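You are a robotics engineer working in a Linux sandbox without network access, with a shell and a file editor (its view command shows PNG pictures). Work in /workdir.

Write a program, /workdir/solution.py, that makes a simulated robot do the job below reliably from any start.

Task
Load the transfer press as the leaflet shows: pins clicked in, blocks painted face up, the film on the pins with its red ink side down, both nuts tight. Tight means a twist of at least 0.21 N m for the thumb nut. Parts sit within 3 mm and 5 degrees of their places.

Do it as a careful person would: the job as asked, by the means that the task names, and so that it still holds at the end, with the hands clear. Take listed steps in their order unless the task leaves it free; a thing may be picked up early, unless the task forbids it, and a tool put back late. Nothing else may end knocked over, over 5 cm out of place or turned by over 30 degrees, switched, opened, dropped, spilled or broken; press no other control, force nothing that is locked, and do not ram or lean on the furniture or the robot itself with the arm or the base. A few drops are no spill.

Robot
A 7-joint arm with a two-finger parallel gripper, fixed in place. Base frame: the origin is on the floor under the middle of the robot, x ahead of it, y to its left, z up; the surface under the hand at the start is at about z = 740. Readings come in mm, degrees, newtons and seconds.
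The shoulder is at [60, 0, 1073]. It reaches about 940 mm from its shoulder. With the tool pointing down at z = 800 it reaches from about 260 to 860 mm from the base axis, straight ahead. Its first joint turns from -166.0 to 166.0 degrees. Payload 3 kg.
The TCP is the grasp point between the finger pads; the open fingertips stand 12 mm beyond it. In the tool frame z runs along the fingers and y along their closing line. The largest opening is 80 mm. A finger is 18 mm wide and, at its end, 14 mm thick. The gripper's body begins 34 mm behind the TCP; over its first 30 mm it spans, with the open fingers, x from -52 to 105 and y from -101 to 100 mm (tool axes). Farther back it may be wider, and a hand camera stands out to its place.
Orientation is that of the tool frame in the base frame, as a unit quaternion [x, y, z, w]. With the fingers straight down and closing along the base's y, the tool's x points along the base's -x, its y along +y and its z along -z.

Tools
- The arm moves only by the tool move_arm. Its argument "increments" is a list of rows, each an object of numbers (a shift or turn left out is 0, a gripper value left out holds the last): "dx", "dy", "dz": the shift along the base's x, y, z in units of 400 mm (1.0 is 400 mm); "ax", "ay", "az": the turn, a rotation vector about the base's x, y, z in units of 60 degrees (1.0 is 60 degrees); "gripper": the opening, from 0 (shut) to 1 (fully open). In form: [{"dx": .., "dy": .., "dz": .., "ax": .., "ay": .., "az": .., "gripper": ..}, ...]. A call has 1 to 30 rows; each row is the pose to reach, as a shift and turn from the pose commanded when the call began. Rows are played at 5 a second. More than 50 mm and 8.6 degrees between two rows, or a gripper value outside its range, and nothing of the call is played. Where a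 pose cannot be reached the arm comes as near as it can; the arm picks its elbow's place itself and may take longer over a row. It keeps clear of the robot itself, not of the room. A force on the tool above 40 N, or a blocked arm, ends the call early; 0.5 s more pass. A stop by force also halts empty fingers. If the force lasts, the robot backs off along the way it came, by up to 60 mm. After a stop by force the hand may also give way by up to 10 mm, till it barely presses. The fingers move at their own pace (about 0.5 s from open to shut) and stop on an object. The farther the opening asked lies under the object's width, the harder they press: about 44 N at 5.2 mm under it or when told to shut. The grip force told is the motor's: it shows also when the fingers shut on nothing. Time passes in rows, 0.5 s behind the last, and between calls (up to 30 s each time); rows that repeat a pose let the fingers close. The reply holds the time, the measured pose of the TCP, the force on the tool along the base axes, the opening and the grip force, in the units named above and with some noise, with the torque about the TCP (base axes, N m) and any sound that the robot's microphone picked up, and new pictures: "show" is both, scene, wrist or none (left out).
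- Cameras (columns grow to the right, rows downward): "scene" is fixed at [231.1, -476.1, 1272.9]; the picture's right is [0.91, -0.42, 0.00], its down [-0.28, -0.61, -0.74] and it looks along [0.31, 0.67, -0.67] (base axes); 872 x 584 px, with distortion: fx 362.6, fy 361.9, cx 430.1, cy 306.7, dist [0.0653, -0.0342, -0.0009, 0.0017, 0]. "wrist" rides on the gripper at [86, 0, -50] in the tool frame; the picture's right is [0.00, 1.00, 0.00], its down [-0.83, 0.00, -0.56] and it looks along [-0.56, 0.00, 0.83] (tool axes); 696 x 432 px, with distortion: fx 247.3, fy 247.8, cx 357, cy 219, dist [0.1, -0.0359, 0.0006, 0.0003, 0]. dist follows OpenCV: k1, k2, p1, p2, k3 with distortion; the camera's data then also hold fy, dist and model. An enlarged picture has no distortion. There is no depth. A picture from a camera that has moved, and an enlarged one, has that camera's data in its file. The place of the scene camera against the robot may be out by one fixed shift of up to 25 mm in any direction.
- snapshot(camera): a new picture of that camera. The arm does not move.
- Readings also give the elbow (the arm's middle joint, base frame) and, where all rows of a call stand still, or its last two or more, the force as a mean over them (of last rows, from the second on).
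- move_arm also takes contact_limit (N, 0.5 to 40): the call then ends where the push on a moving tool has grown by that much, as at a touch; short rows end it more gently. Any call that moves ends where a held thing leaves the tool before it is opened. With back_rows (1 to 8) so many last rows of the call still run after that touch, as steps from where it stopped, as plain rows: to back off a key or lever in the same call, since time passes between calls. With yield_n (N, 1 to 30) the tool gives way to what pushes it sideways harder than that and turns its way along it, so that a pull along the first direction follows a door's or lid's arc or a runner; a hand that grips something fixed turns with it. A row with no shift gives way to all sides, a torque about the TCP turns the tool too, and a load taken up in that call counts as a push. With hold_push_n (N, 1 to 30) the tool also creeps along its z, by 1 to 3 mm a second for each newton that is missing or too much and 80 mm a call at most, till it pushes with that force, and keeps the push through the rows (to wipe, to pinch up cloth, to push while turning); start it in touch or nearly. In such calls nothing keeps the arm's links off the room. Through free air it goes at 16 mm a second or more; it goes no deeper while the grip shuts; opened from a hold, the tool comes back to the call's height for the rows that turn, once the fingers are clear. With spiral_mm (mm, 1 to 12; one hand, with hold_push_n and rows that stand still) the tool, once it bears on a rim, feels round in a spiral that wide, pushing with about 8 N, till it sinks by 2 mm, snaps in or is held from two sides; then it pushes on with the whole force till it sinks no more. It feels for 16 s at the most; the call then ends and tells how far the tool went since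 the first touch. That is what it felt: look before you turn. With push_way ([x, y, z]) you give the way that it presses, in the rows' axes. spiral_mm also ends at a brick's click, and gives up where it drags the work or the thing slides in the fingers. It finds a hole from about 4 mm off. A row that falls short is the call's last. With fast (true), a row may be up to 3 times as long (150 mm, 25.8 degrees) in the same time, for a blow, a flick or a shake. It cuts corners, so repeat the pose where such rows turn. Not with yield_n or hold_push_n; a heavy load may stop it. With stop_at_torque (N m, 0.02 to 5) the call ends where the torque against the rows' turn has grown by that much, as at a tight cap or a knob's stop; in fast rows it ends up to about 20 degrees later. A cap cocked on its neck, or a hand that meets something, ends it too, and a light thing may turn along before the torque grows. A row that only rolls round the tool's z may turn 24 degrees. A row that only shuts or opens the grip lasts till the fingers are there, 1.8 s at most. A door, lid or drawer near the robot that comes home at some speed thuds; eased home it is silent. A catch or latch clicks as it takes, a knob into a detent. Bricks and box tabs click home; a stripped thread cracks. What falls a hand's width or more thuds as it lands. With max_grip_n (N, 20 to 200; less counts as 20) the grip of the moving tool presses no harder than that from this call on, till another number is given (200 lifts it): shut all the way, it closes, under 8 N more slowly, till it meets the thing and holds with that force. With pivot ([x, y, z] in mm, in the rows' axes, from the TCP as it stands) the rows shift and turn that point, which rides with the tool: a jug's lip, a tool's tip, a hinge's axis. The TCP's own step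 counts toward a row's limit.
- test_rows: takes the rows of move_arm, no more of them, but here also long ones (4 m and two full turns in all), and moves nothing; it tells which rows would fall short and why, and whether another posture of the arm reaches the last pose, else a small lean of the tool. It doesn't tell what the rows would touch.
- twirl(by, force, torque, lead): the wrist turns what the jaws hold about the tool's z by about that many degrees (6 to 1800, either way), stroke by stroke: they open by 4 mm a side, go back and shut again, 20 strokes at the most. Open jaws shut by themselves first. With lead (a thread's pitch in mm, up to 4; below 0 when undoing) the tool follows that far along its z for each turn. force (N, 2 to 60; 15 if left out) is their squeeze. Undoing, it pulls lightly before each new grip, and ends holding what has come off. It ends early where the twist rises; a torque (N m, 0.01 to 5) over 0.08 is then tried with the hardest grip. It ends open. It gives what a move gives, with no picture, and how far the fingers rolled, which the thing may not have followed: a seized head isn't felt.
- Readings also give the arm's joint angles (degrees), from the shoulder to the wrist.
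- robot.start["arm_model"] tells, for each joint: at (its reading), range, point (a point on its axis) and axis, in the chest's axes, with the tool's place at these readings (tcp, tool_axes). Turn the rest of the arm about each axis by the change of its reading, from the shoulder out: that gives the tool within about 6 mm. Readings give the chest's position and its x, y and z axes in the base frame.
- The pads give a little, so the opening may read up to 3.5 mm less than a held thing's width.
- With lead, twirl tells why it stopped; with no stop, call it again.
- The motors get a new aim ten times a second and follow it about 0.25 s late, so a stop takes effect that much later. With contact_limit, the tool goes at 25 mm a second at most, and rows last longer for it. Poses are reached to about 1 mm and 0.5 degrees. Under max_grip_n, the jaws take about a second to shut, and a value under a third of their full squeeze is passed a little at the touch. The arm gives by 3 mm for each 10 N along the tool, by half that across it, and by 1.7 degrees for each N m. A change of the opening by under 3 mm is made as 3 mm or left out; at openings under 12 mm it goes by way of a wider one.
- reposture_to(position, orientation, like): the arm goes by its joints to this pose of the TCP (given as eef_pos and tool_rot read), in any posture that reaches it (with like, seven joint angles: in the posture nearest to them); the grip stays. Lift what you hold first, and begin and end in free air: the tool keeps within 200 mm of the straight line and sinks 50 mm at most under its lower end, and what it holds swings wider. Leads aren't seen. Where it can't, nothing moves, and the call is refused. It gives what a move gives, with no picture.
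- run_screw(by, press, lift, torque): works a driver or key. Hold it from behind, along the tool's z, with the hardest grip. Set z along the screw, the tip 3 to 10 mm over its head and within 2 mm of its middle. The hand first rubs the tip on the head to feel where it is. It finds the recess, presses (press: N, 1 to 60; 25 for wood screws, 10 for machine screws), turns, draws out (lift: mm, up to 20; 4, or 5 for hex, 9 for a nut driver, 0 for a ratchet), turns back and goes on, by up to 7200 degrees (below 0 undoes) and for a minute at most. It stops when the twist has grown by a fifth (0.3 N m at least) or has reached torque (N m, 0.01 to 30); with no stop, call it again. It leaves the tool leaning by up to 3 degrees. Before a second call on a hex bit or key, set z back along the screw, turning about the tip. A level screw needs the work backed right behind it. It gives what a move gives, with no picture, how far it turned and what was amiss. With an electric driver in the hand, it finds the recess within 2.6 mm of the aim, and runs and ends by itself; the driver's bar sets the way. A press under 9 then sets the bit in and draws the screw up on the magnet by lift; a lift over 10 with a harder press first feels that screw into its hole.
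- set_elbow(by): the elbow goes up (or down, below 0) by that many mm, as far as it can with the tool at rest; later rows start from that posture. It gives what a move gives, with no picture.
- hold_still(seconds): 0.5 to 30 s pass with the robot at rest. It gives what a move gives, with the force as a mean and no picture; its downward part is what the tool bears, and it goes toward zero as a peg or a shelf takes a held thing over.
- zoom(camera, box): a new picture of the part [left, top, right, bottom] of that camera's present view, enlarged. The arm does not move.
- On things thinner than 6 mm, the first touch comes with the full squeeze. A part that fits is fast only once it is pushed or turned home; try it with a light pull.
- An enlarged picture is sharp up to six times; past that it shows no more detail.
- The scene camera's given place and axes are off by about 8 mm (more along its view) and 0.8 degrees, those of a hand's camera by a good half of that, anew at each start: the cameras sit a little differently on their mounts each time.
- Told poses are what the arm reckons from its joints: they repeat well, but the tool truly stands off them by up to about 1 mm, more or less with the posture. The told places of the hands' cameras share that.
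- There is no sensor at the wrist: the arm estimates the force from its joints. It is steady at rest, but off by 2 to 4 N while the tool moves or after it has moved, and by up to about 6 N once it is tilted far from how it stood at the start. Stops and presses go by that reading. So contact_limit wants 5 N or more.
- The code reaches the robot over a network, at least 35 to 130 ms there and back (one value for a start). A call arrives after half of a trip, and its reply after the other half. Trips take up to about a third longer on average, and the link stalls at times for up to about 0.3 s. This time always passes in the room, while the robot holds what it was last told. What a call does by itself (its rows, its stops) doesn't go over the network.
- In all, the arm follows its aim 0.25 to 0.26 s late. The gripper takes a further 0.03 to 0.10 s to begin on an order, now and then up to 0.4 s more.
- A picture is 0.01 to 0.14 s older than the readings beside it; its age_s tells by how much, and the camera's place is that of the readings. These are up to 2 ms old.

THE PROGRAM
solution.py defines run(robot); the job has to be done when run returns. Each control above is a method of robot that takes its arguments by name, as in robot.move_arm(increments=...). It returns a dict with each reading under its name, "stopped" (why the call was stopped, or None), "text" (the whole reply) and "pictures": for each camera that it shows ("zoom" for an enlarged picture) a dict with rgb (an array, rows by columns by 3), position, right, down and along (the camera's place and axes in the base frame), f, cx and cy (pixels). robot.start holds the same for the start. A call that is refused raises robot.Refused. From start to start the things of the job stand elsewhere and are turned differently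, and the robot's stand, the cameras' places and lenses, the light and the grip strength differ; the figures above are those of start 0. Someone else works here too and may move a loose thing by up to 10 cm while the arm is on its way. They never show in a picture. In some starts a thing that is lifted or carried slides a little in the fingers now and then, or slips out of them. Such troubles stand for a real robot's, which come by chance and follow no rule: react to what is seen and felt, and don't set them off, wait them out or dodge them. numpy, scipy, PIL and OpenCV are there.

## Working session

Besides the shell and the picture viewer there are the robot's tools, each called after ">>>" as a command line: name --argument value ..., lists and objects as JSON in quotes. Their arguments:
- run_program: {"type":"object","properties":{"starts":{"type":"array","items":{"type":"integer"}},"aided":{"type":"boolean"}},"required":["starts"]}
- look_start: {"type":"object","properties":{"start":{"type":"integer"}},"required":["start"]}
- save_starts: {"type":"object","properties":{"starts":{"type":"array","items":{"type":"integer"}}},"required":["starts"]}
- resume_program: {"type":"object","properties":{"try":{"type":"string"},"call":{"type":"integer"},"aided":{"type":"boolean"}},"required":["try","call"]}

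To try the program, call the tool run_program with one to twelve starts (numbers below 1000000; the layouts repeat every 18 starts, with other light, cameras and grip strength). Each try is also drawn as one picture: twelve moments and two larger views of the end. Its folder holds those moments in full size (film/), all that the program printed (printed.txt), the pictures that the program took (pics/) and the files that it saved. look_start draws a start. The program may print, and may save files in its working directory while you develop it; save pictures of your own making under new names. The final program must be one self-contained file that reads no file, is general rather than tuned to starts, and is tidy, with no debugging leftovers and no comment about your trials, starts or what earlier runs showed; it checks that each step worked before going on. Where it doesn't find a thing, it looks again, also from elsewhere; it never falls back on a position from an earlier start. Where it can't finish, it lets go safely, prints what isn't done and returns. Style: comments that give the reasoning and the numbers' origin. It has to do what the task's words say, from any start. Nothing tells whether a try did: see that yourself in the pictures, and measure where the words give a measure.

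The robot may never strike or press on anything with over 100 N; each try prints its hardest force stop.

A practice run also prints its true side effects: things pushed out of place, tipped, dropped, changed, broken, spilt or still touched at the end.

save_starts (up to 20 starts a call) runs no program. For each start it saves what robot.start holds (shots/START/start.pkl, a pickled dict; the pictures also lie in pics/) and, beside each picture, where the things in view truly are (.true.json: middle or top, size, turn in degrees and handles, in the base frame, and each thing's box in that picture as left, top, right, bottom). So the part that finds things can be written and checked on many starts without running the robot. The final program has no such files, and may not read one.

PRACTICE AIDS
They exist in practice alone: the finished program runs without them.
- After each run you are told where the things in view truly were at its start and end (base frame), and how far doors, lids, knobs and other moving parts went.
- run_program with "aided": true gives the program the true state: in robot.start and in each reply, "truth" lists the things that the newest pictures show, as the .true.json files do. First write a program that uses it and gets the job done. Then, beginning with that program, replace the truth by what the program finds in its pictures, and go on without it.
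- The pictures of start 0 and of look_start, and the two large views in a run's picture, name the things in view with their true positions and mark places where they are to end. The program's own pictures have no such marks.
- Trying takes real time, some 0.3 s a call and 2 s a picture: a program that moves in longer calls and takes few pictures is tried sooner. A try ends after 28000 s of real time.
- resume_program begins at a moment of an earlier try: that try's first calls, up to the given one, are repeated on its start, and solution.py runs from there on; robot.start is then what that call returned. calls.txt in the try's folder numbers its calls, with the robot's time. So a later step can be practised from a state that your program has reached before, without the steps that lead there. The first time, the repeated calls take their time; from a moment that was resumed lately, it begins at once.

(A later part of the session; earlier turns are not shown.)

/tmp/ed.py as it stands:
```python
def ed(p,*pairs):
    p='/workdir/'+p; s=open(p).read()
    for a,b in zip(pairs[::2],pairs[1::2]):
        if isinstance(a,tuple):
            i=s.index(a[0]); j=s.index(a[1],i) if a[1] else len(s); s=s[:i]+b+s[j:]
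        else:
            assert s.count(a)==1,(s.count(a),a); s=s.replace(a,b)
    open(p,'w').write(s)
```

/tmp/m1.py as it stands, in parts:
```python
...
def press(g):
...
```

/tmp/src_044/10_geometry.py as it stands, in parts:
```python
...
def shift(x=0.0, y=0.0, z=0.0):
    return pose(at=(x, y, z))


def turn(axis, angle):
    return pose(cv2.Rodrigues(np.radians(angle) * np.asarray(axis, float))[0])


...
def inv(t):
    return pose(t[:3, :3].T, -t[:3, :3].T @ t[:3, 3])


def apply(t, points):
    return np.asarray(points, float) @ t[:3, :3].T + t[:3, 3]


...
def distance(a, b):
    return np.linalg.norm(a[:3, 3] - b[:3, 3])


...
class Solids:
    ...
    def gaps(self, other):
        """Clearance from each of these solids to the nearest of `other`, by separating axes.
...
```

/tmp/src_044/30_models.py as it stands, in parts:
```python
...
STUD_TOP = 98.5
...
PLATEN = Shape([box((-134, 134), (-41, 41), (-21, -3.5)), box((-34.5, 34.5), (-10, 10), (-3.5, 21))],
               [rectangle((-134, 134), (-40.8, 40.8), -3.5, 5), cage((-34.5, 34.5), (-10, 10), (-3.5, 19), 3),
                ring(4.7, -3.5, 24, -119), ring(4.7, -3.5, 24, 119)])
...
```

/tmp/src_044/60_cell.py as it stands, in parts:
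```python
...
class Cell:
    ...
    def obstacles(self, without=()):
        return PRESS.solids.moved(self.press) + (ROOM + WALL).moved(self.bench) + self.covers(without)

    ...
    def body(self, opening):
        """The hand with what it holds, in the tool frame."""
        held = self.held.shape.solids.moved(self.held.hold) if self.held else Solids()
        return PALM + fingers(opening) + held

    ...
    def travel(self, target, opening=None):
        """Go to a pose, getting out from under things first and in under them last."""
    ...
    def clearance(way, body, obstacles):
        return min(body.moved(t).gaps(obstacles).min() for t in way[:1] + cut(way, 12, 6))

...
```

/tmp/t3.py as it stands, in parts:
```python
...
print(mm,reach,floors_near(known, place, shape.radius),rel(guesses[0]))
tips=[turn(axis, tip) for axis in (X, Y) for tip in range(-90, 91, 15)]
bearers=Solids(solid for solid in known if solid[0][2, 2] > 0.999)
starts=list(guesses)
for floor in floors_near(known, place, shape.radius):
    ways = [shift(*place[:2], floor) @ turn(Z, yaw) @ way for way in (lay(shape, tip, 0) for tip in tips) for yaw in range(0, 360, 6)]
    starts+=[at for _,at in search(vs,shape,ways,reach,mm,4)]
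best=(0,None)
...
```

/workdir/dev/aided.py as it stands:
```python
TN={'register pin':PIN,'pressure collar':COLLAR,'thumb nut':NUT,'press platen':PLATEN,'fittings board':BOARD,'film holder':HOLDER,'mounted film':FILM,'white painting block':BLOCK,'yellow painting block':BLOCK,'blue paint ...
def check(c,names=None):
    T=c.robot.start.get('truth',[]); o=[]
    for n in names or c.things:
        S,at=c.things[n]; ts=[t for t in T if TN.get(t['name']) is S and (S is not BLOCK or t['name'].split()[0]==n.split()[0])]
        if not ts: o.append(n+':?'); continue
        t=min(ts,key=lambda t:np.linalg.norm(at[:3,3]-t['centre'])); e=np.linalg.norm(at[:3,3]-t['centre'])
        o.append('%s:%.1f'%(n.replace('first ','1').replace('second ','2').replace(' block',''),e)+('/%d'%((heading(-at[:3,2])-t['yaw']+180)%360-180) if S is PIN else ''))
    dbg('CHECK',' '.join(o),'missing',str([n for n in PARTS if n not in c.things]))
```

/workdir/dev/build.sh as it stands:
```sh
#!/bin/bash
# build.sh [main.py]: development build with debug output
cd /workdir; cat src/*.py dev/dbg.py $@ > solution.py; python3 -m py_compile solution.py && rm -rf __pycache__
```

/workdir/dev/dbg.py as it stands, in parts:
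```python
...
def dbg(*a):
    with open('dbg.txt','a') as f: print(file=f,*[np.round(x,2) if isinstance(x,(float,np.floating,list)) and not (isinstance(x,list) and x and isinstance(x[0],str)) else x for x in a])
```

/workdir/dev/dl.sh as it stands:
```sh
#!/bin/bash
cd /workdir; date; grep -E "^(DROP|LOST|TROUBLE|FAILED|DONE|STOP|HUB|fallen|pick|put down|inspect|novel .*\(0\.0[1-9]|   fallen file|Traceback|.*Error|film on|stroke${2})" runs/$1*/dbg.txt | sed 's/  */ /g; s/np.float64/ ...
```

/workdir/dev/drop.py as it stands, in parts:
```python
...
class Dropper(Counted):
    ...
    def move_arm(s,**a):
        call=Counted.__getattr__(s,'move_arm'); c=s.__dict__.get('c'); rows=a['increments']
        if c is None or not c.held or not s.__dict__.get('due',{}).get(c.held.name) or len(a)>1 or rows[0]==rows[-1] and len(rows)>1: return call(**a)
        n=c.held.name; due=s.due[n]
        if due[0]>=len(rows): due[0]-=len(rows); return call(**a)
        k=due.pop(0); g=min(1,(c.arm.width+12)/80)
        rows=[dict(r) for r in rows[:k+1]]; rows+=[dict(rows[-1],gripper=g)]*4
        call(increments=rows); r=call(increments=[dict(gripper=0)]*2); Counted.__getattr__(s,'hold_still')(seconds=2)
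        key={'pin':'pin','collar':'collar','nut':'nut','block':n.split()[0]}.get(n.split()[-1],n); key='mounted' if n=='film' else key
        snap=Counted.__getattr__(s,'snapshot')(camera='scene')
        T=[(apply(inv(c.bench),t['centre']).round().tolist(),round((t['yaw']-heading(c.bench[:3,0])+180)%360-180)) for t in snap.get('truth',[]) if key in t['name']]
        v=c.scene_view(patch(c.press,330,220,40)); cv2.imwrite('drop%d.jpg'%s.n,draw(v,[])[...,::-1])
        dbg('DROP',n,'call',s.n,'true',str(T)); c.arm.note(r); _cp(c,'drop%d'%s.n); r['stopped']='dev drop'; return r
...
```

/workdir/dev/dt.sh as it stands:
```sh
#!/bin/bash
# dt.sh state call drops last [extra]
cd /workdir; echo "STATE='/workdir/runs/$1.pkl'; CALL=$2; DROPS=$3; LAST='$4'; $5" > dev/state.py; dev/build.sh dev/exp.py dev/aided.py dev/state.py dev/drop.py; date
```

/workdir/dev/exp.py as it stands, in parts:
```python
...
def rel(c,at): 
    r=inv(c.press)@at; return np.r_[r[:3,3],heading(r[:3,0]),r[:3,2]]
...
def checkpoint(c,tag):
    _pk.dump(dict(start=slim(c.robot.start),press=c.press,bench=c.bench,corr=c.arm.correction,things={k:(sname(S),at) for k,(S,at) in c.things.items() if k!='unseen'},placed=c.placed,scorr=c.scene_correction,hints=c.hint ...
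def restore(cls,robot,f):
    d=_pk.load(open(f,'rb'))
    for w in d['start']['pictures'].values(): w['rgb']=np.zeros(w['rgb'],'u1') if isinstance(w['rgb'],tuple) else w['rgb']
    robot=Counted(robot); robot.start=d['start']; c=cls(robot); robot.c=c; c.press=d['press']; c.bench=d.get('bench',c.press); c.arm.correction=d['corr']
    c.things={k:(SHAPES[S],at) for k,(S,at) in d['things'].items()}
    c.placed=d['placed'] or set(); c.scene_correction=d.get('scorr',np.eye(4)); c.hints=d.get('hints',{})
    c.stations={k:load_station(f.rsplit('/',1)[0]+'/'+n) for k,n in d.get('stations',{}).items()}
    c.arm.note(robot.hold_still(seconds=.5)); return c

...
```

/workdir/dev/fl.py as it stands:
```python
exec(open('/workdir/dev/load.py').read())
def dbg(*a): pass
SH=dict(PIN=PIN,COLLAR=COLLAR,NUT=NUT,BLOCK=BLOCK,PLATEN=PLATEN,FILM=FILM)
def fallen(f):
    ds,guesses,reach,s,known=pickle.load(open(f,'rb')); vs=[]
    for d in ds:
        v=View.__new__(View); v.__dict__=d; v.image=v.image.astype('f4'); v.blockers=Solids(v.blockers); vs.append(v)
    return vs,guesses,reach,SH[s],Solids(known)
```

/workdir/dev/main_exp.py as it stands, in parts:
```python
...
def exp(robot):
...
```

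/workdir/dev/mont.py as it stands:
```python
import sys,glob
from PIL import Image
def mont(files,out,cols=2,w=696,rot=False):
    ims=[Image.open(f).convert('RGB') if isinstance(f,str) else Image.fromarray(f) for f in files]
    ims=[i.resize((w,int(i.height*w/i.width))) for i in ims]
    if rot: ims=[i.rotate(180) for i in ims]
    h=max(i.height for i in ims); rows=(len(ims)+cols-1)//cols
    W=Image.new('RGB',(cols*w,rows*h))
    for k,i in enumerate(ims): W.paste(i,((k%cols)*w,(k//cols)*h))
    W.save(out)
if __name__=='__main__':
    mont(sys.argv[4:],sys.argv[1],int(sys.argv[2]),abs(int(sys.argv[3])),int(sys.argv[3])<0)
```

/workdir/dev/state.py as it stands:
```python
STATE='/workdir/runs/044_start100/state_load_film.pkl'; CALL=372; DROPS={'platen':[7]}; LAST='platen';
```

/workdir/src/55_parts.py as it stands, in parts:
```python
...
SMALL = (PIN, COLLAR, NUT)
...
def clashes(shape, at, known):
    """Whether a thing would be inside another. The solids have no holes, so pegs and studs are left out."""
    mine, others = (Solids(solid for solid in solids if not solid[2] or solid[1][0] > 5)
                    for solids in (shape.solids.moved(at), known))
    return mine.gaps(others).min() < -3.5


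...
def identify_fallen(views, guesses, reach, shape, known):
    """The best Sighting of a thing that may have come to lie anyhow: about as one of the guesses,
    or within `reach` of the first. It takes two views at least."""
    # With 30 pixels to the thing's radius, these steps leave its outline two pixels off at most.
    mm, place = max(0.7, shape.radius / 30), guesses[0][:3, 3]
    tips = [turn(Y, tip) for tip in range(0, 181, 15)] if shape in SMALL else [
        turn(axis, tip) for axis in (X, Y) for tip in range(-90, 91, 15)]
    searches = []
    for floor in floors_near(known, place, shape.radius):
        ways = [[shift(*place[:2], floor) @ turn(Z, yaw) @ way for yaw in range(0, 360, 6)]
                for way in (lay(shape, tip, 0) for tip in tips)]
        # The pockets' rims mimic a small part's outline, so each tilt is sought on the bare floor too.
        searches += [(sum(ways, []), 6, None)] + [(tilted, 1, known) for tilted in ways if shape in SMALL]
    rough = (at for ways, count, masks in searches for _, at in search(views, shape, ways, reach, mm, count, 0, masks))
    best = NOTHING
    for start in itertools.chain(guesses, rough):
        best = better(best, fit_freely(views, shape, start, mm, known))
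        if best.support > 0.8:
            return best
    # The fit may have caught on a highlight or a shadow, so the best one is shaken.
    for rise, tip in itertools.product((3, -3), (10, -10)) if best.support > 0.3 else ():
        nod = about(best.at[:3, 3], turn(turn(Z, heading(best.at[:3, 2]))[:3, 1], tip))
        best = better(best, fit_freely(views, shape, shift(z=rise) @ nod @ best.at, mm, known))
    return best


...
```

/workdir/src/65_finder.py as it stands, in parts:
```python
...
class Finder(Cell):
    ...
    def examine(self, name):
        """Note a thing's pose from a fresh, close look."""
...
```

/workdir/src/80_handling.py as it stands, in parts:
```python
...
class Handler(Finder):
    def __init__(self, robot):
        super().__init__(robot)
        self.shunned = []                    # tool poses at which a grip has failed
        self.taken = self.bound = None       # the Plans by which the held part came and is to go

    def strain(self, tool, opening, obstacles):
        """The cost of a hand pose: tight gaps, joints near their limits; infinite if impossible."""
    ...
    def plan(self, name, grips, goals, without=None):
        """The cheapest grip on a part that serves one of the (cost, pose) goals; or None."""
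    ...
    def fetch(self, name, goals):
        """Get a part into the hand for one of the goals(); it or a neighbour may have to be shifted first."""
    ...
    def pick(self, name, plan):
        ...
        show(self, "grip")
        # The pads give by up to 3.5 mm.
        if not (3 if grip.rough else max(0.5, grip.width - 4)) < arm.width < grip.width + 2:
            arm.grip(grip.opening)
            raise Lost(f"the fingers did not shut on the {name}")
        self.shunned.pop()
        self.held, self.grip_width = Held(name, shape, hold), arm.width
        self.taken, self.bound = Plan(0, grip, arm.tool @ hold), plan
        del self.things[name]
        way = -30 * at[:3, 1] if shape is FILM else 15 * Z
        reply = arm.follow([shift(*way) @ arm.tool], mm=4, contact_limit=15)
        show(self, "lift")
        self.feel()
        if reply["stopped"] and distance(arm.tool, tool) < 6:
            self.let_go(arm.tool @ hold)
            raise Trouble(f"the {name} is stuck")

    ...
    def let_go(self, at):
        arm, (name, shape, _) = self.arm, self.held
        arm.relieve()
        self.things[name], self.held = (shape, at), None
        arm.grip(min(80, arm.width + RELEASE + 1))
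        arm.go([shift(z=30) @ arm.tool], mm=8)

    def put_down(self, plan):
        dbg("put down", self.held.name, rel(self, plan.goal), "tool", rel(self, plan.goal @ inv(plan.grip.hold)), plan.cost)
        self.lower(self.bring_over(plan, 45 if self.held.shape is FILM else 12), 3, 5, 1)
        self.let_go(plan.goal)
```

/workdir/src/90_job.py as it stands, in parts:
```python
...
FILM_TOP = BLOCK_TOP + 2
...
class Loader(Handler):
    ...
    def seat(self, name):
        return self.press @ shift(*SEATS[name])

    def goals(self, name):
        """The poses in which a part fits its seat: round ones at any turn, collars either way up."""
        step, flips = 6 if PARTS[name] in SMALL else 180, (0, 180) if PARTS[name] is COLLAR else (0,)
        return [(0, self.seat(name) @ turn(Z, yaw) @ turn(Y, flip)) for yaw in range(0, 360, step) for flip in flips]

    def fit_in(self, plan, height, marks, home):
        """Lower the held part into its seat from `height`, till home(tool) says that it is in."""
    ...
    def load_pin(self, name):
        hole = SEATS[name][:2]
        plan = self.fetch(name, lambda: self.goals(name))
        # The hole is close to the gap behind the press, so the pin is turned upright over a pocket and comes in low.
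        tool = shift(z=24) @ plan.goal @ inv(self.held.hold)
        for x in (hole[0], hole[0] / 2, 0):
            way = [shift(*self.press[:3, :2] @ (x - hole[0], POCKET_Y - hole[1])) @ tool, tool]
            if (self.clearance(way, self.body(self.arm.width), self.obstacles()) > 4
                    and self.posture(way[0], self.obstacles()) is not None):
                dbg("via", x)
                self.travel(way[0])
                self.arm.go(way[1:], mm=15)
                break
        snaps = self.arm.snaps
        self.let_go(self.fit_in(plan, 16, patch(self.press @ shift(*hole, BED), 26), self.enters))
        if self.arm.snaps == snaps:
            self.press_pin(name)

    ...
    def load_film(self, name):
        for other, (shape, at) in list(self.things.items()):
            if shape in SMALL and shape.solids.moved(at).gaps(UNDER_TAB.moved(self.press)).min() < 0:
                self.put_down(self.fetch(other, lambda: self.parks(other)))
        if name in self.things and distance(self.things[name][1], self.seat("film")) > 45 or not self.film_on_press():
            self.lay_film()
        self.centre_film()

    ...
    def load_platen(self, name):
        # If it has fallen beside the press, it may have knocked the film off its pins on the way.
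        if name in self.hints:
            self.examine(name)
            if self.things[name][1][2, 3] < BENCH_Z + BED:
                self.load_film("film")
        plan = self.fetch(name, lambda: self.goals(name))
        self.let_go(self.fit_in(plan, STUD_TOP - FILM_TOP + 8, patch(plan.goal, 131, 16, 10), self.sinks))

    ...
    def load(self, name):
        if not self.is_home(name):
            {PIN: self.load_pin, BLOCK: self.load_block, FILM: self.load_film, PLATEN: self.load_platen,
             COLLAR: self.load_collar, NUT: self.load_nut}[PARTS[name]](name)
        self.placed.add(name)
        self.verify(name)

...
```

View /tmp/m.png

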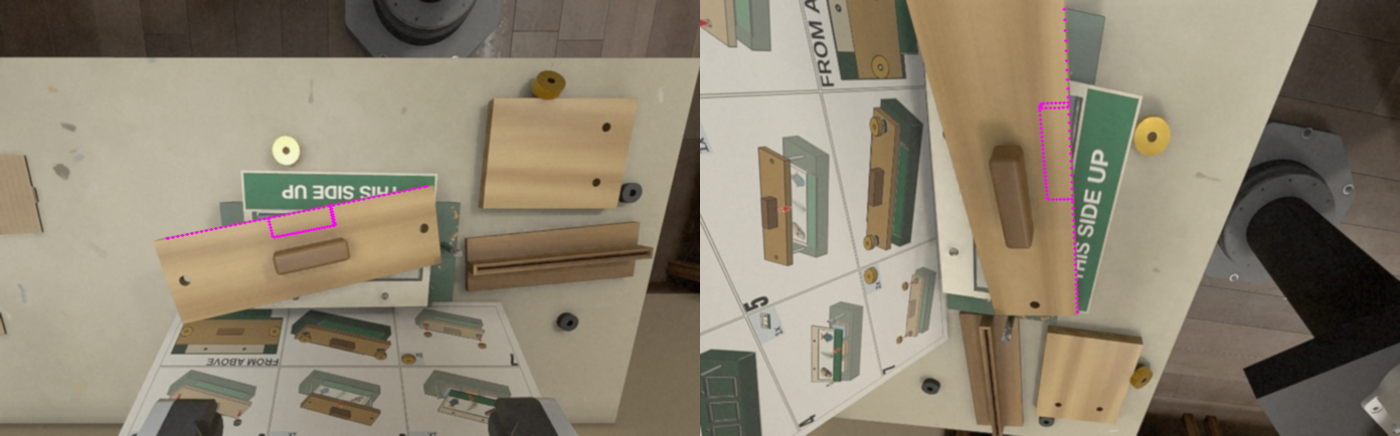

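```bash
cd /workdir; sed -i 's/for tip in range(-90, 91, 15)\]$/for tip in range(-45, 46, 15)]/; s/^fs=\[\]$/sys.exit()/' /tmp/t3.py; sed -i 's/^starts=list(guesses)/starts=[P@shift(36.5,-12.5,z)@turn(Z,9.8) for z in (138,115,90)]/; s/reach,mm,4)/reach,mm,2)/' /tmp/t3.py; time python3 /tmp/t3.py
```

```text
4.646541425858831 70.0 {np.float64(800.0), np.float64(740.0), np.float64(745.0), np.float64(780.0), np.float64(756.0)} [-13.15 -68.94  66.    45.     0.     0.     1.  ]
[ 36.5 -12.5 138.    9.8   0.    0.    1. ] -> [ 26.93 -13.06 110.76  10.9   -0.06  -0.13   0.99] 0.56 -1.9 False
[ 36.5 -12.5 115.    9.8   0.    0.    1. ] -> [ 29.24 -12.03 101.18  10.99  -0.13  -0.1    0.99] 0.71 -5.5 False
[ 36.5 -12.5  90.    9.8   0.    0.    1. ] -> [ 27.66 -12.5  100.82  10.82  -0.15  -0.09   0.98] 0.73 -5.2 True
[26.3 -9.8 81.  15.   0.   0.   1. ] -> [ 27.66 -12.5  100.83  10.82  -0.15  -0.09   0.98] 0.73 -5.2 True
[26.3 -9.8 81.  15.   0.   0.   1. ] -> [ 27.66 -12.5  100.83  10.82  -0.15  -0.09   0.98] 0.73 -5.2 True
[  16.4    0.1   55.  -165.     0.3    0.1    1. ] -> [  26.3   -11.74  103.51 -169.25   -0.21    0.05    0.98] 0.84 -5.3 True
[16.4  0.1 55.  15.   0.3  0.1  1. ] -> [ 26.3  -11.74 103.51  10.75  -0.21   0.05   0.98] 0.84 -5.3 True
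[  16.4    0.1   60.  -165.     0.3    0.1    1. ] -> [  26.3   -11.74  103.51 -169.26   -0.21    0.05    0.98] 0.84 -5.4 True
[  16.4   -6.5   60.  -165.    -0.3   -0.1    1. ] -> [  26.04  -12.15  103.18 -169.35   -0.2     0.02    0.98] 0.83 -4.9 True
[23.  -6.5 61.  15.   0.   0.   1. ] -> [ 27.74 -12.47 101.02  10.83  -0.16  -0.09   0.98] 0.73 -4.8 True
[23.  -6.5 61.  15.   0.   0.   1. ] -> [ 27.74 -12.47 101.02  10.83  -0.16  -0.09   0.98] 0.73 -4.8 True
[  19.7   -3.2   71.  -165.     0.3    0.1    1. ] -> [  26.3   -11.74  103.51 -169.26   -0.21    0.05    0.98] 0.84 -5.3 True
[  16.4   -6.5   71.  -165.    -0.3   -0.1    1. ] -> [  26.28  -11.74  103.49 -169.26   -0.21    0.05    0.98] 0.84 -5.4 True
real	0m9.952s
user	0m9.752s
sys	0m0.088s
```

```bash
cd /workdir; cat > /tmp/e.py <<'EOF'
exec(open('/tmp/ed.py').read())
ed('src/90_job.py',
('        # If it has fallen beside the press','        plan = self.fetch(name, lambda: self.goals(name))\n        self.let_go(self.fit_in(plan, STUD_TOP - FILM_TOP'),
'''        # A fall may have knocked the film off its pins, so the platen waits on the bench while that is seen to.
        if name in self.hints:
            self.examine(name)
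            if distance(self.things[name][1], self.seat(name)) > 5:
                if self.things[name][1][2, 3] > self.origins.get(name, self.things[name][1])[2, 3] + 4:
                    self.put_down(self.fetch(name, lambda: [(0, self.origins[name])]))
                self.load_film("film")
''')
ed('src/80_handling.py',
'''        self.taken = self.bound = None ''','''        self.origins = {}                    # where each part lay when it was first taken
        self.taken = self.bound = None ''',
'''        del self.things[name]
        way =''','''        self.origins.setdefault(name, self.things.pop(name)[1])
        way =''')
ed('src/55_parts.py',
'''    return mine.gaps(others).min() < -3.5''','''    return mine.gaps(others).min() < -max(3.5, shape.radius / 15)''',
'''    tips = [turn(Y, tip) for tip in range(0, 181, 15)] if shape in SMALL else [
        turn(axis, tip) for axis in (X, Y) for tip in range(-90, 91, 15)]
''','''    # Steeper than 45 degrees, the platen could not be taken by its handle.
    most = 45 if shape is PLATEN else 90
    tips = [turn(Y, tip) for tip in range(0, 181, 15)] if shape in SMALL else [
        turn(axis, tip) for axis in (X, Y) for tip in range(-most, most + 1, 15)]
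''')
s=open('dev/exp.py').read()
s=s.replace("hints=c.hints,","hints=c.hints,origins=c.origins,").replace("c.hints=d.get('hints',{})","c.hints=d.get('hints',{}); c.origins=d.get('origins') or {k:at for k,(S,at) in _pk.load(open(globals().get('ORIG',f),'rb'))['things'].items()}")
open('dev/exp.py','w').write(s)
EOF
python3 /tmp/e.py; dev/dt.sh 049_start100/state_drop395 395 "{}" platen "ORIG='/workdir/runs/044_start100/state_load_film.pkl'"; sed -n '392,399p' runs/049_start100/calls.txt | cut -c1-120; tail -1 runs/049_start100/calls.txt | cut -c1-80
```

```text
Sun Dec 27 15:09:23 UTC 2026
392 662.1 s hold_still
393 662.2 s snapshot
394 663.4 s hold_still
395 663.5 s zoom
396 664.8 s move_arm
397 666.6 s move_arm
398 667.9 s set_elbow
399 668.8 s move_arm
471 808.4 s zoom
```

>>> resume_program --try "049_start100" --call 395 --aided true

```text
start 100: the program ran to its end; ended at 860 s after 126 calls; force stops 0; side effects: none; picture: runs/051_start100/film.png
truly, at the start (base frame, mm): white painting block middle [516.0, 199.0, 749.0], turned -51.0 degrees; yellow painting block middle [626.0, 104.0, 749.0], turned -107.0 degrees; blue painting block middle [439.0, 281.0, 749.0], turned 51.0 degrees; pressure collar middle [308.0, 491.0, 745.0], turned 169.0 degrees; pressure collar middle [460.0, 577.0, 745.0], turned 122.0 degrees; mounted film middle [424.0, 488.0, 823.0], turned -40.0 degrees; press platen middle [805.0, 56.0, 761.0], turned 43.0 degrees; register pin middle [487.0, 135.0, 747.0], turned 75.0 degrees; thumb nut middle [313.0, 326.0, 752.0], turned 25.0 degrees; register pin middle [399.0, 216.0, 747.0], turned -26.0 degrees; thumb nut middle [566.0, 167.0, 748.0], turned -171.0 degrees
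truly, at the end (base frame, mm): pressure collar middle [308.0, 491.0, 745.0], turned 169.0 degrees; pressure collar middle [460.0, 577.0, 745.0], turned 122.0 degrees; mounted film middle [592.0, 282.0, 799.0], turned -45.0 degrees; press platen middle [596.0, 284.0, 821.0], turned -45.0 degrees; register pin middle [670.0, 289.0, 789.0], turned -126.0 degrees; thumb nut middle [313.0, 326.0, 752.0], turned 25.0 degrees; register pin middle [600.0, 359.0, 789.0], turned -114.0 degrees; thumb nut middle [566.0, 167.0, 748.0], turned -171.0 degrees; leaflet middle [722.0, 411.0, 873.0], turned -45.0 degrees; transfer press middle [604.0, 293.0, 789.0], turned -45.0 degrees; film holder middle [424.0, 488.0, 756.0], turned -39.0 degrees; fittings board middle [349.0, 391.0, 748.0], turned -45.0 degrees
truly, parts that move: brown mailer left inner wall turns from 90 (shut) to 0 (open) degrees: -0 at the start, -0 to -0 on the way, -0 at the end; brown mailer left wall top turns from 90 (shut) to 0 (open) degrees: -0 at the start, -0 to -0 on the way, -0 at the end; brown mailer left back ear turns from 90 (shut) to 0 (open) degrees: 0 at the start, 0 to 0 on the way, 0 at the end; brown mailer left outer wall turns from 90 (shut) to 0 (open) degrees: -0 at the start, -0 to -0 on the way, -0 at the end; brown mailer left lid wing turns from 90 (shut) to 0 (open) degrees: 0 at the start, 0 to 0 on the way, 0 at the end; brown mailer left front ear turns from 90 (shut) to 0 (open) degrees: -0 at the start, -0 to -0 on the way, -0 at the end
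```

```bash
cd /workdir; dev/dl.sh 051 '|held|  l|  g'
```

```text
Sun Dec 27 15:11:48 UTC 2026
inspect 1 0 None
inspect 2 0 None
 fallen file 0
fallen 0.85 [ 26.08 -11.81 103.59 10.76 -0.21 0.05 0.98]
inspect 1 0 None
inspect 2 0 None
 fallen file 1
fallen 0.84 [ 26.41 -12.21 102.68 10.68 -0.19 0. 0.98]
pick platen [ 26.41 -12.21 102.68 10.68 -0.19 0. 0.98] tool [ 24.68 -12.06 115.26 -169.72 0.01 -0.04 -1. ] cost 2.69 open 30.0 
 lower t784 tcp [ 25.05 -11.88 114.7 ] F [-0.3 1.1 1.8] w 29.6 g 0.0 stop | []
 grip t786 tcp [ 24.83 -11.95 115. ] F [-1. 0. 1.9] w 20.0 g 44.0 stop | []
 lift t787 tcp [ 24.76 -12.44 129.7 ] F [-1.8 1.2 -2.7] w 20.0 g 43.6 stop | []
put down platen [309.48 -25.25 21.04 88.35 0. 0. 1. ] tool [309.5 -24.48 33.72 -91.65 -0.01 -0.19 -0.98] 4.64
held platen 0.71 (0, 0, 0) [-0.05 -0.07 0.18] [0.28 0. 0.2 ]
 lower t799 tcp [309.59 -23.91 33.6 ] F [-1.4 0.5 -1.8] w 20.0 g 43.9 stop row 16 | []
film on press 0.98 [-0.57 0.45 -0.17 -0.09 -0.09 0.13]
film on press 0.98 [-0.45 0.43 -0.11 -0.04 -0.16 0.12]
inspect 1 0.93 ('PLATEN', ([309.89, -23.47, 21.01, 88.35, 0. , 0. , 1. ]))
pick platen [309.89 -23.47 21.01 88.35 0. 0. 1. ] tool [309.89 -23.47 33.81 -91.65 0. 0. -1. ] cost 0.0 open 31.0 
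 lower t830 tcp [310.23 -23.69 34.6 ] F [-1. 0.6 -0.2] w 31.6 g 0.0 stop | []
 grip t831 tcp [310.23 -23.69 34.7 ] F [-2.5 0.4 0.2] w 20.0 g 44.5 stop | []
 lift t832 tcp [310.16 -23.62 49.4 ] F [-1.1 1.2 -2.5] w 20.0 g 43.7 stop | []
held platen 0.75 (0, 0, 0) [ 0.01 0.1 -0.16] [ 0.13 0. -0.18]
 lower t852 tcp [ 0.14 -11.15 94.5 ] F [-1.6 1.1 -1.2] w 20.0 g 43.9 stop row 11 | []
DONE platen real 100
```

```bash
cd /workdir; cat > /tmp/e.py <<'EOF'
exec(open('/tmp/ed.py').read())
ed('src/90_job.py',
'''        plan = self.fetch(name, lambda: self.goals(name))
        self.let_go(self.fit_in(plan, STUD_TOP - FILM_TOP''',
'''        plan = self.fetch(name, lambda: self.goals(name))
        # It is turned beside the press and comes in lengthwise: falling on the film's tab, it would catapult the film.
        side = np.sign(apply(inv(self.press), self.arm.tool[:3, 3])[0])
        beside = shift(*self.press[:3, 0] * side * 290 - 30 * Z) @ plan.goal @ inv(self.held.hold)
        if (distance(self.taken.goal, plan.goal) > 150 and self.clearance([beside], self.body(self.arm.width), self.obstacles()) > 4
                and self.strain(beside, self.arm.width, self.obstacles()) < np.inf):
            dbg("beside", rel(self, beside))
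            self.travel(beside)
        self.let_go(self.fit_in(plan, STUD_TOP - FILM_TOP''')
EOF
python3 /tmp/e.py; dev/dt.sh 044_start100/state_load_film 372 "{'platen':[20]}" platen
```

```text
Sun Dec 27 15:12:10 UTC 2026
```

>>> resume_program --try "044_start100" --call 372 --aided true

```text
start 100: the program ran to its end; ended at 814 s after 117 calls; force stops 0; side effects: none; picture: runs/052_start100/film.png
truly, at the start (base frame, mm): white painting block middle [516.0, 199.0, 749.0], turned -51.0 degrees; yellow painting block middle [626.0, 104.0, 749.0], turned -107.0 degrees; blue painting block middle [439.0, 281.0, 749.0], turned 51.0 degrees; pressure collar middle [308.0, 491.0, 745.0], turned 169.0 degrees; pressure collar middle [460.0, 577.0, 745.0], turned 122.0 degrees; mounted film middle [424.0, 488.0, 823.0], turned -40.0 degrees; press platen middle [805.0, 56.0, 761.0], turned 43.0 degrees; register pin middle [487.0, 135.0, 747.0], turned 75.0 degrees; thumb nut middle [313.0, 326.0, 752.0], turned 25.0 degrees; register pin middle [399.0, 216.0, 747.0], turned -26.0 degrees; thumb nut middle [566.0, 167.0, 748.0], turned -171.0 degrees
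truly, at the end (base frame, mm): pressure collar middle [308.0, 491.0, 745.0], turned 169.0 degrees; pressure collar middle [460.0, 577.0, 745.0], turned 122.0 degrees; mounted film middle [593.0, 282.0, 799.0], turned -45.0 degrees; press platen middle [596.0, 285.0, 821.0], turned -45.0 degrees; register pin middle [671.0, 289.0, 789.0], turned -126.0 degrees; thumb nut middle [313.0, 326.0, 752.0], turned 25.0 degrees; register pin middle [600.0, 359.0, 789.0], turned -114.0 degrees; thumb nut middle [566.0, 167.0, 748.0], turned -171.0 degrees; leaflet middle [722.0, 411.0, 873.0], turned -45.0 degrees; transfer press middle [604.0, 293.0, 789.0], turned -45.0 degrees; film holder middle [424.0, 488.0, 756.0], turned -39.0 degrees; fittings board middle [349.0, 391.0, 748.0], turned -45.0 degrees
truly, parts that move: brown mailer left inner wall turns from 90 (shut) to 0 (open) degrees: -0 at the start, -0 to -0 on the way, -0 at the end; brown mailer left wall top turns from 90 (shut) to 0 (open) degrees: -0 at the start, -0 to -0 on the way, -0 at the end; brown mailer left back ear turns from 90 (shut) to 0 (open) degrees: 0 at the start, 0 to 0 on the way, 0 at the end; brown mailer left outer wall turns from 90 (shut) to 0 (open) degrees: -0 at the start, -0 to -0 on the way, -0 at the end; brown mailer left lid wing turns from 90 (shut) to 0 (open) degrees: 0 at the start, 0 to 0 on the way, 0 at the end; brown mailer left front ear turns from 90 (shut) to 0 (open) degrees: -0 at the start, -0 to -0 on the way, -0 at the end
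Trouble with the platen: a move ended early (dev drop).
```

```bash
cd /workdir; dev/dl.sh 052 '|cross|beside' | grep -v '^inspect\|file'
```

```text
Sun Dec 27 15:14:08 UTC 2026
pick platen [309.71 -25.03 20.98 88.29 0. 0. 1. ] tool [309.71 -25.03 33.78 -91.71 0. 0. -1. ] cost 0.0 open 31.0 
beside [290. -11.07 64.21 179.99 -0. 0.01 -1. ]
cross 1 0 18.09 14 65
cross 1 0 17.22 16 151
DROP platen call 398 true [([235.0, -12.0, 65.0], -1)]
TROUBLE platen a move ended early (dev drop)
LOST platen [231.81 -11.91 136.39 -0.27 0.01 0. 1. ]
novel (230, -120, 0) (0.015, [331.0, -58.0, 8.0])
fallen 0.77 [234.44 -13.11 64. -0.59 0.35 -0.08 0.94]
fallen 0.83 [235.67 -13.06 65.44 -0.64 0.36 0.01 0.93]
pick platen [235.67 -13.06 65.44 -0.64 0.36 0.01 0.93] tool [238.86 -12.94 81.59 179.56 -0. -0.01 -1. ] cost 4.17 open 30.0 
put down platen [309.48 -25.25 21.04 88.35 0. 0. 1. ] tool [309.4 -28.16 37.24 -91.65 0.01 0.36 -0.93] 6.06
cross 1 0 20.79 14 116
film on press 0.97 [-0.77 0.85 0.05 -0.1 -0.24 0.1 ]
film on press 0.97 [-0.77 0.85 0.05 -0.11 -0.25 0.1 ]
pick platen [310.57 -24.64 21.04 88.19 0. 0. 1. ] tool [310.57 -24.64 33.84 -91.81 0. 0. -1. ] cost 0.0 open 31.0 
beside [ 290.11 -10.99 63.7 -179.86 -0.01 -0. -1. ]
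cross 1 0 18.23 14 64
cross 1 0 18.85 17 150
DONE platen real 92
```

```bash
cd /workdir; python3 - <<'EOF'
s=open('dev/drop.py').read()
s=s.replace("""        if due[0]>=len(rows): due[0]-=len(rows); return call(**a)
""","""        if isinstance(due[0],float):
            xs=[apply(inv(c.press),c.arm.tool[:3,3]+400*np.array([r['dx'],r['dy'],r['dz']]))[0] for r in rows]; x0=apply(inv(c.press),c.arm.tool[:3,3])[0]
            ks=[i for i,x in enumerate(xs) if (x-due[0])*(x0-due[0])<0]
            if not ks or distance(c.bound.goal,c.seat(n))>20: return call(**a)
            due[0]=ks[0]
        if due[0]>=len(rows): due[0]-=len(rows); return call(**a)
""")
open('dev/drop.py','w').write(s)
EOF
dev/dt.sh 044_start100/state_load_film 372 "{'platen':[85.,180.,135.]}" platen
```

```text
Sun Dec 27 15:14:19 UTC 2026
```

>>> resume_program --try "044_start100" --call 372 --aided true

```text
start 100: the program ran to its end; ended at 791 s after 95 calls; force stops 0; side effects: none; picture: runs/053_start100/film.png
truly, at the start (base frame, mm): white painting block middle [516.0, 199.0, 749.0], turned -51.0 degrees; yellow painting block middle [626.0, 104.0, 749.0], turned -107.0 degrees; blue painting block middle [439.0, 281.0, 749.0], turned 51.0 degrees; pressure collar middle [308.0, 491.0, 745.0], turned 169.0 degrees; pressure collar middle [460.0, 577.0, 745.0], turned 122.0 degrees; mounted film middle [424.0, 488.0, 823.0], turned -40.0 degrees; press platen middle [805.0, 56.0, 761.0], turned 43.0 degrees; register pin middle [487.0, 135.0, 747.0], turned 75.0 degrees; thumb nut middle [313.0, 326.0, 752.0], turned 25.0 degrees; register pin middle [399.0, 216.0, 747.0], turned -26.0 degrees; thumb nut middle [566.0, 167.0, 748.0], turned -171.0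 degrees
truly, at the end (base frame, mm): white painting block middle [550.0, 332.0, 789.0], turned -45.0 degrees; yellow painting block middle [596.0, 285.0, 789.0], turned 135.0 degrees; blue painting block middle [643.0, 238.0, 789.0], turned 135.0 degrees; pressure collar middle [308.0, 491.0, 745.0], turned 169.0 degrees; pressure collar middle [460.0, 577.0, 745.0], turned 122.0 degrees; mounted film middle [592.0, 282.0, 799.0], turned -45.0 degrees; press platen middle [649.0, 234.0, 850.0], turned -45.0 degrees; thumb nut middle [313.0, 326.0, 752.0], turned 25.0 degrees; register pin middle [600.0, 359.0, 789.0], turned -114.0 degrees; thumb nut middle [566.0, 167.0, 748.0], turned -171.0 degrees; brown mailer left inner wall middle [842.0, -40.0, 741.0], turned to -0.0 degrees (shut 90.0, open 0.0); brown mailer left wall top middle [865.0, -62.0, 741.0], turned to -0.0 degrees (shut 90.0, open 0.0); brown mailer left outer wall middle [887.0, -85.0, 741.0], turned to -0.0 degrees (shut 90.0, open 0.0); brown mailer left front ear middle [839.0, -148.0, 741.0], turned to -0.0 degrees (shut 90.0, open 0.0); brown mailer left back ear middle [950.0, -36.0, 741.0], turned to 0.0 degrees (shut 90.0, open 0.0); brown mailer middle [967.0, -164.0, 741.0], turned -45.0 degrees
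truly, parts that move: brown mailer left inner wall turns from 90 (shut) to 0 (open) degrees: -0 at the start, -0 to -0 on the way, -0 at the end; brown mailer left wall top turns from 90 (shut) to 0 (open) degrees: -0 at the start, -0 to -0 on the way, -0 at the end; brown mailer left back ear turns from 90 (shut) to 0 (open) degrees: 0 at the start, 0 to 0 on the way, 0 at the end; brown mailer left outer wall turns from 90 (shut) to 0 (open) degrees: -0 at the start, -0 to -0 on the way, -0 at the end; brown mailer left lid wing turns from 90 (shut) to 0 (open) degrees: 0 at the start, 0 to 0 on the way, 0 at the end; brown mailer left front ear turns from 90 (shut) to 0 (open) degrees: -0 at the start, -0 to -0 on the way, -0 at the end
Trouble with the platen: a move ended early (dev drop).
```

```bash
cd /workdir; dev/dl.sh 053 | grep -v '^inspect\|file'
```

```text
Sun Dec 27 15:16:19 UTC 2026
pick platen [309.48 -24.96 21.01 88.28 0. 0. 1. ] tool [309.48 -24.96 33.81 -91.72 0. 0. -1. ] cost 0.0 open 31.0 
DROP platen call 398 true [([74.0, -9.0, 110.0], 0)]
TROUBLE platen a move ended early (dev drop)
LOST platen [ 76.91 -11.15 136.88 -0.68 0.01 -0. 1. ]
novel press (0.011, [108.0, 46.0, 46.0])
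fallen 0.44 [ 74.39 -7.64 112.69 179.68 -0.11 0.11 0.99]
fallen 0.15 [187.35 -68.74 27.06 90.58 -0.13 -0.01 0.99]
fallen 0 None
FAILED platen survey wanted
```

```bash
cd /workdir; wc -l src/*.py; cat dev/final.sh; cat dev/dt.sh; cat dev/dl.sh
```

```text
    12 src/00_head.py
   216 src/10_geometry.py
   273 src/20_vision.py
    95 src/30_models.py
   191 src/40_arm.py
    67 src/50_bench.py
   234 src/55_parts.py
   234 src/60_cell.py
   294 src/65_finder.py
   124 src/70_grips.py
   374 src/80_handling.py
   410 src/90_job.py
  2524 total
#!/bin/bash
cd /workdir; cat src/*.py | grep -vE '^\s+(dbg|keep|show)\(' > ${1:-solution.py}; python3 -m py_compile ${1:-solution.py}; rm -rf __pycache__
grep -nE '\b(dbg|show|keep|rel|sname)\(' ${1:-solution.py}; python3 -m pyflakes ${1:-solution.py} 2>&1 | head; wc -l ${1:-solution.py}
#!/bin/bash
# dt.sh state call drops last [extra]
cd /workdir; echo "STATE='/workdir/runs/$1.pkl'; CALL=$2; DROPS=$3; LAST='$4'; $5" > dev/state.py; dev/build.sh dev/exp.py dev/aided.py dev/state.py dev/drop.py; date
#!/bin/bash
cd /workdir; date; grep -E "^(DROP|LOST|TROUBLE|FAILED|DONE|STOP|HUB|fallen|pick|put down|inspect|novel .*\(0\.0[1-9]|   fallen file|Traceback|.*Error|film on|stroke${2})" runs/$1*/dbg.txt | sed 's/  */ /g; s/np.float64//g; s/array//; s/stopped in row/row/; s/: the force on the tool changed by as much//' | cut -c1-${3:-150}
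```

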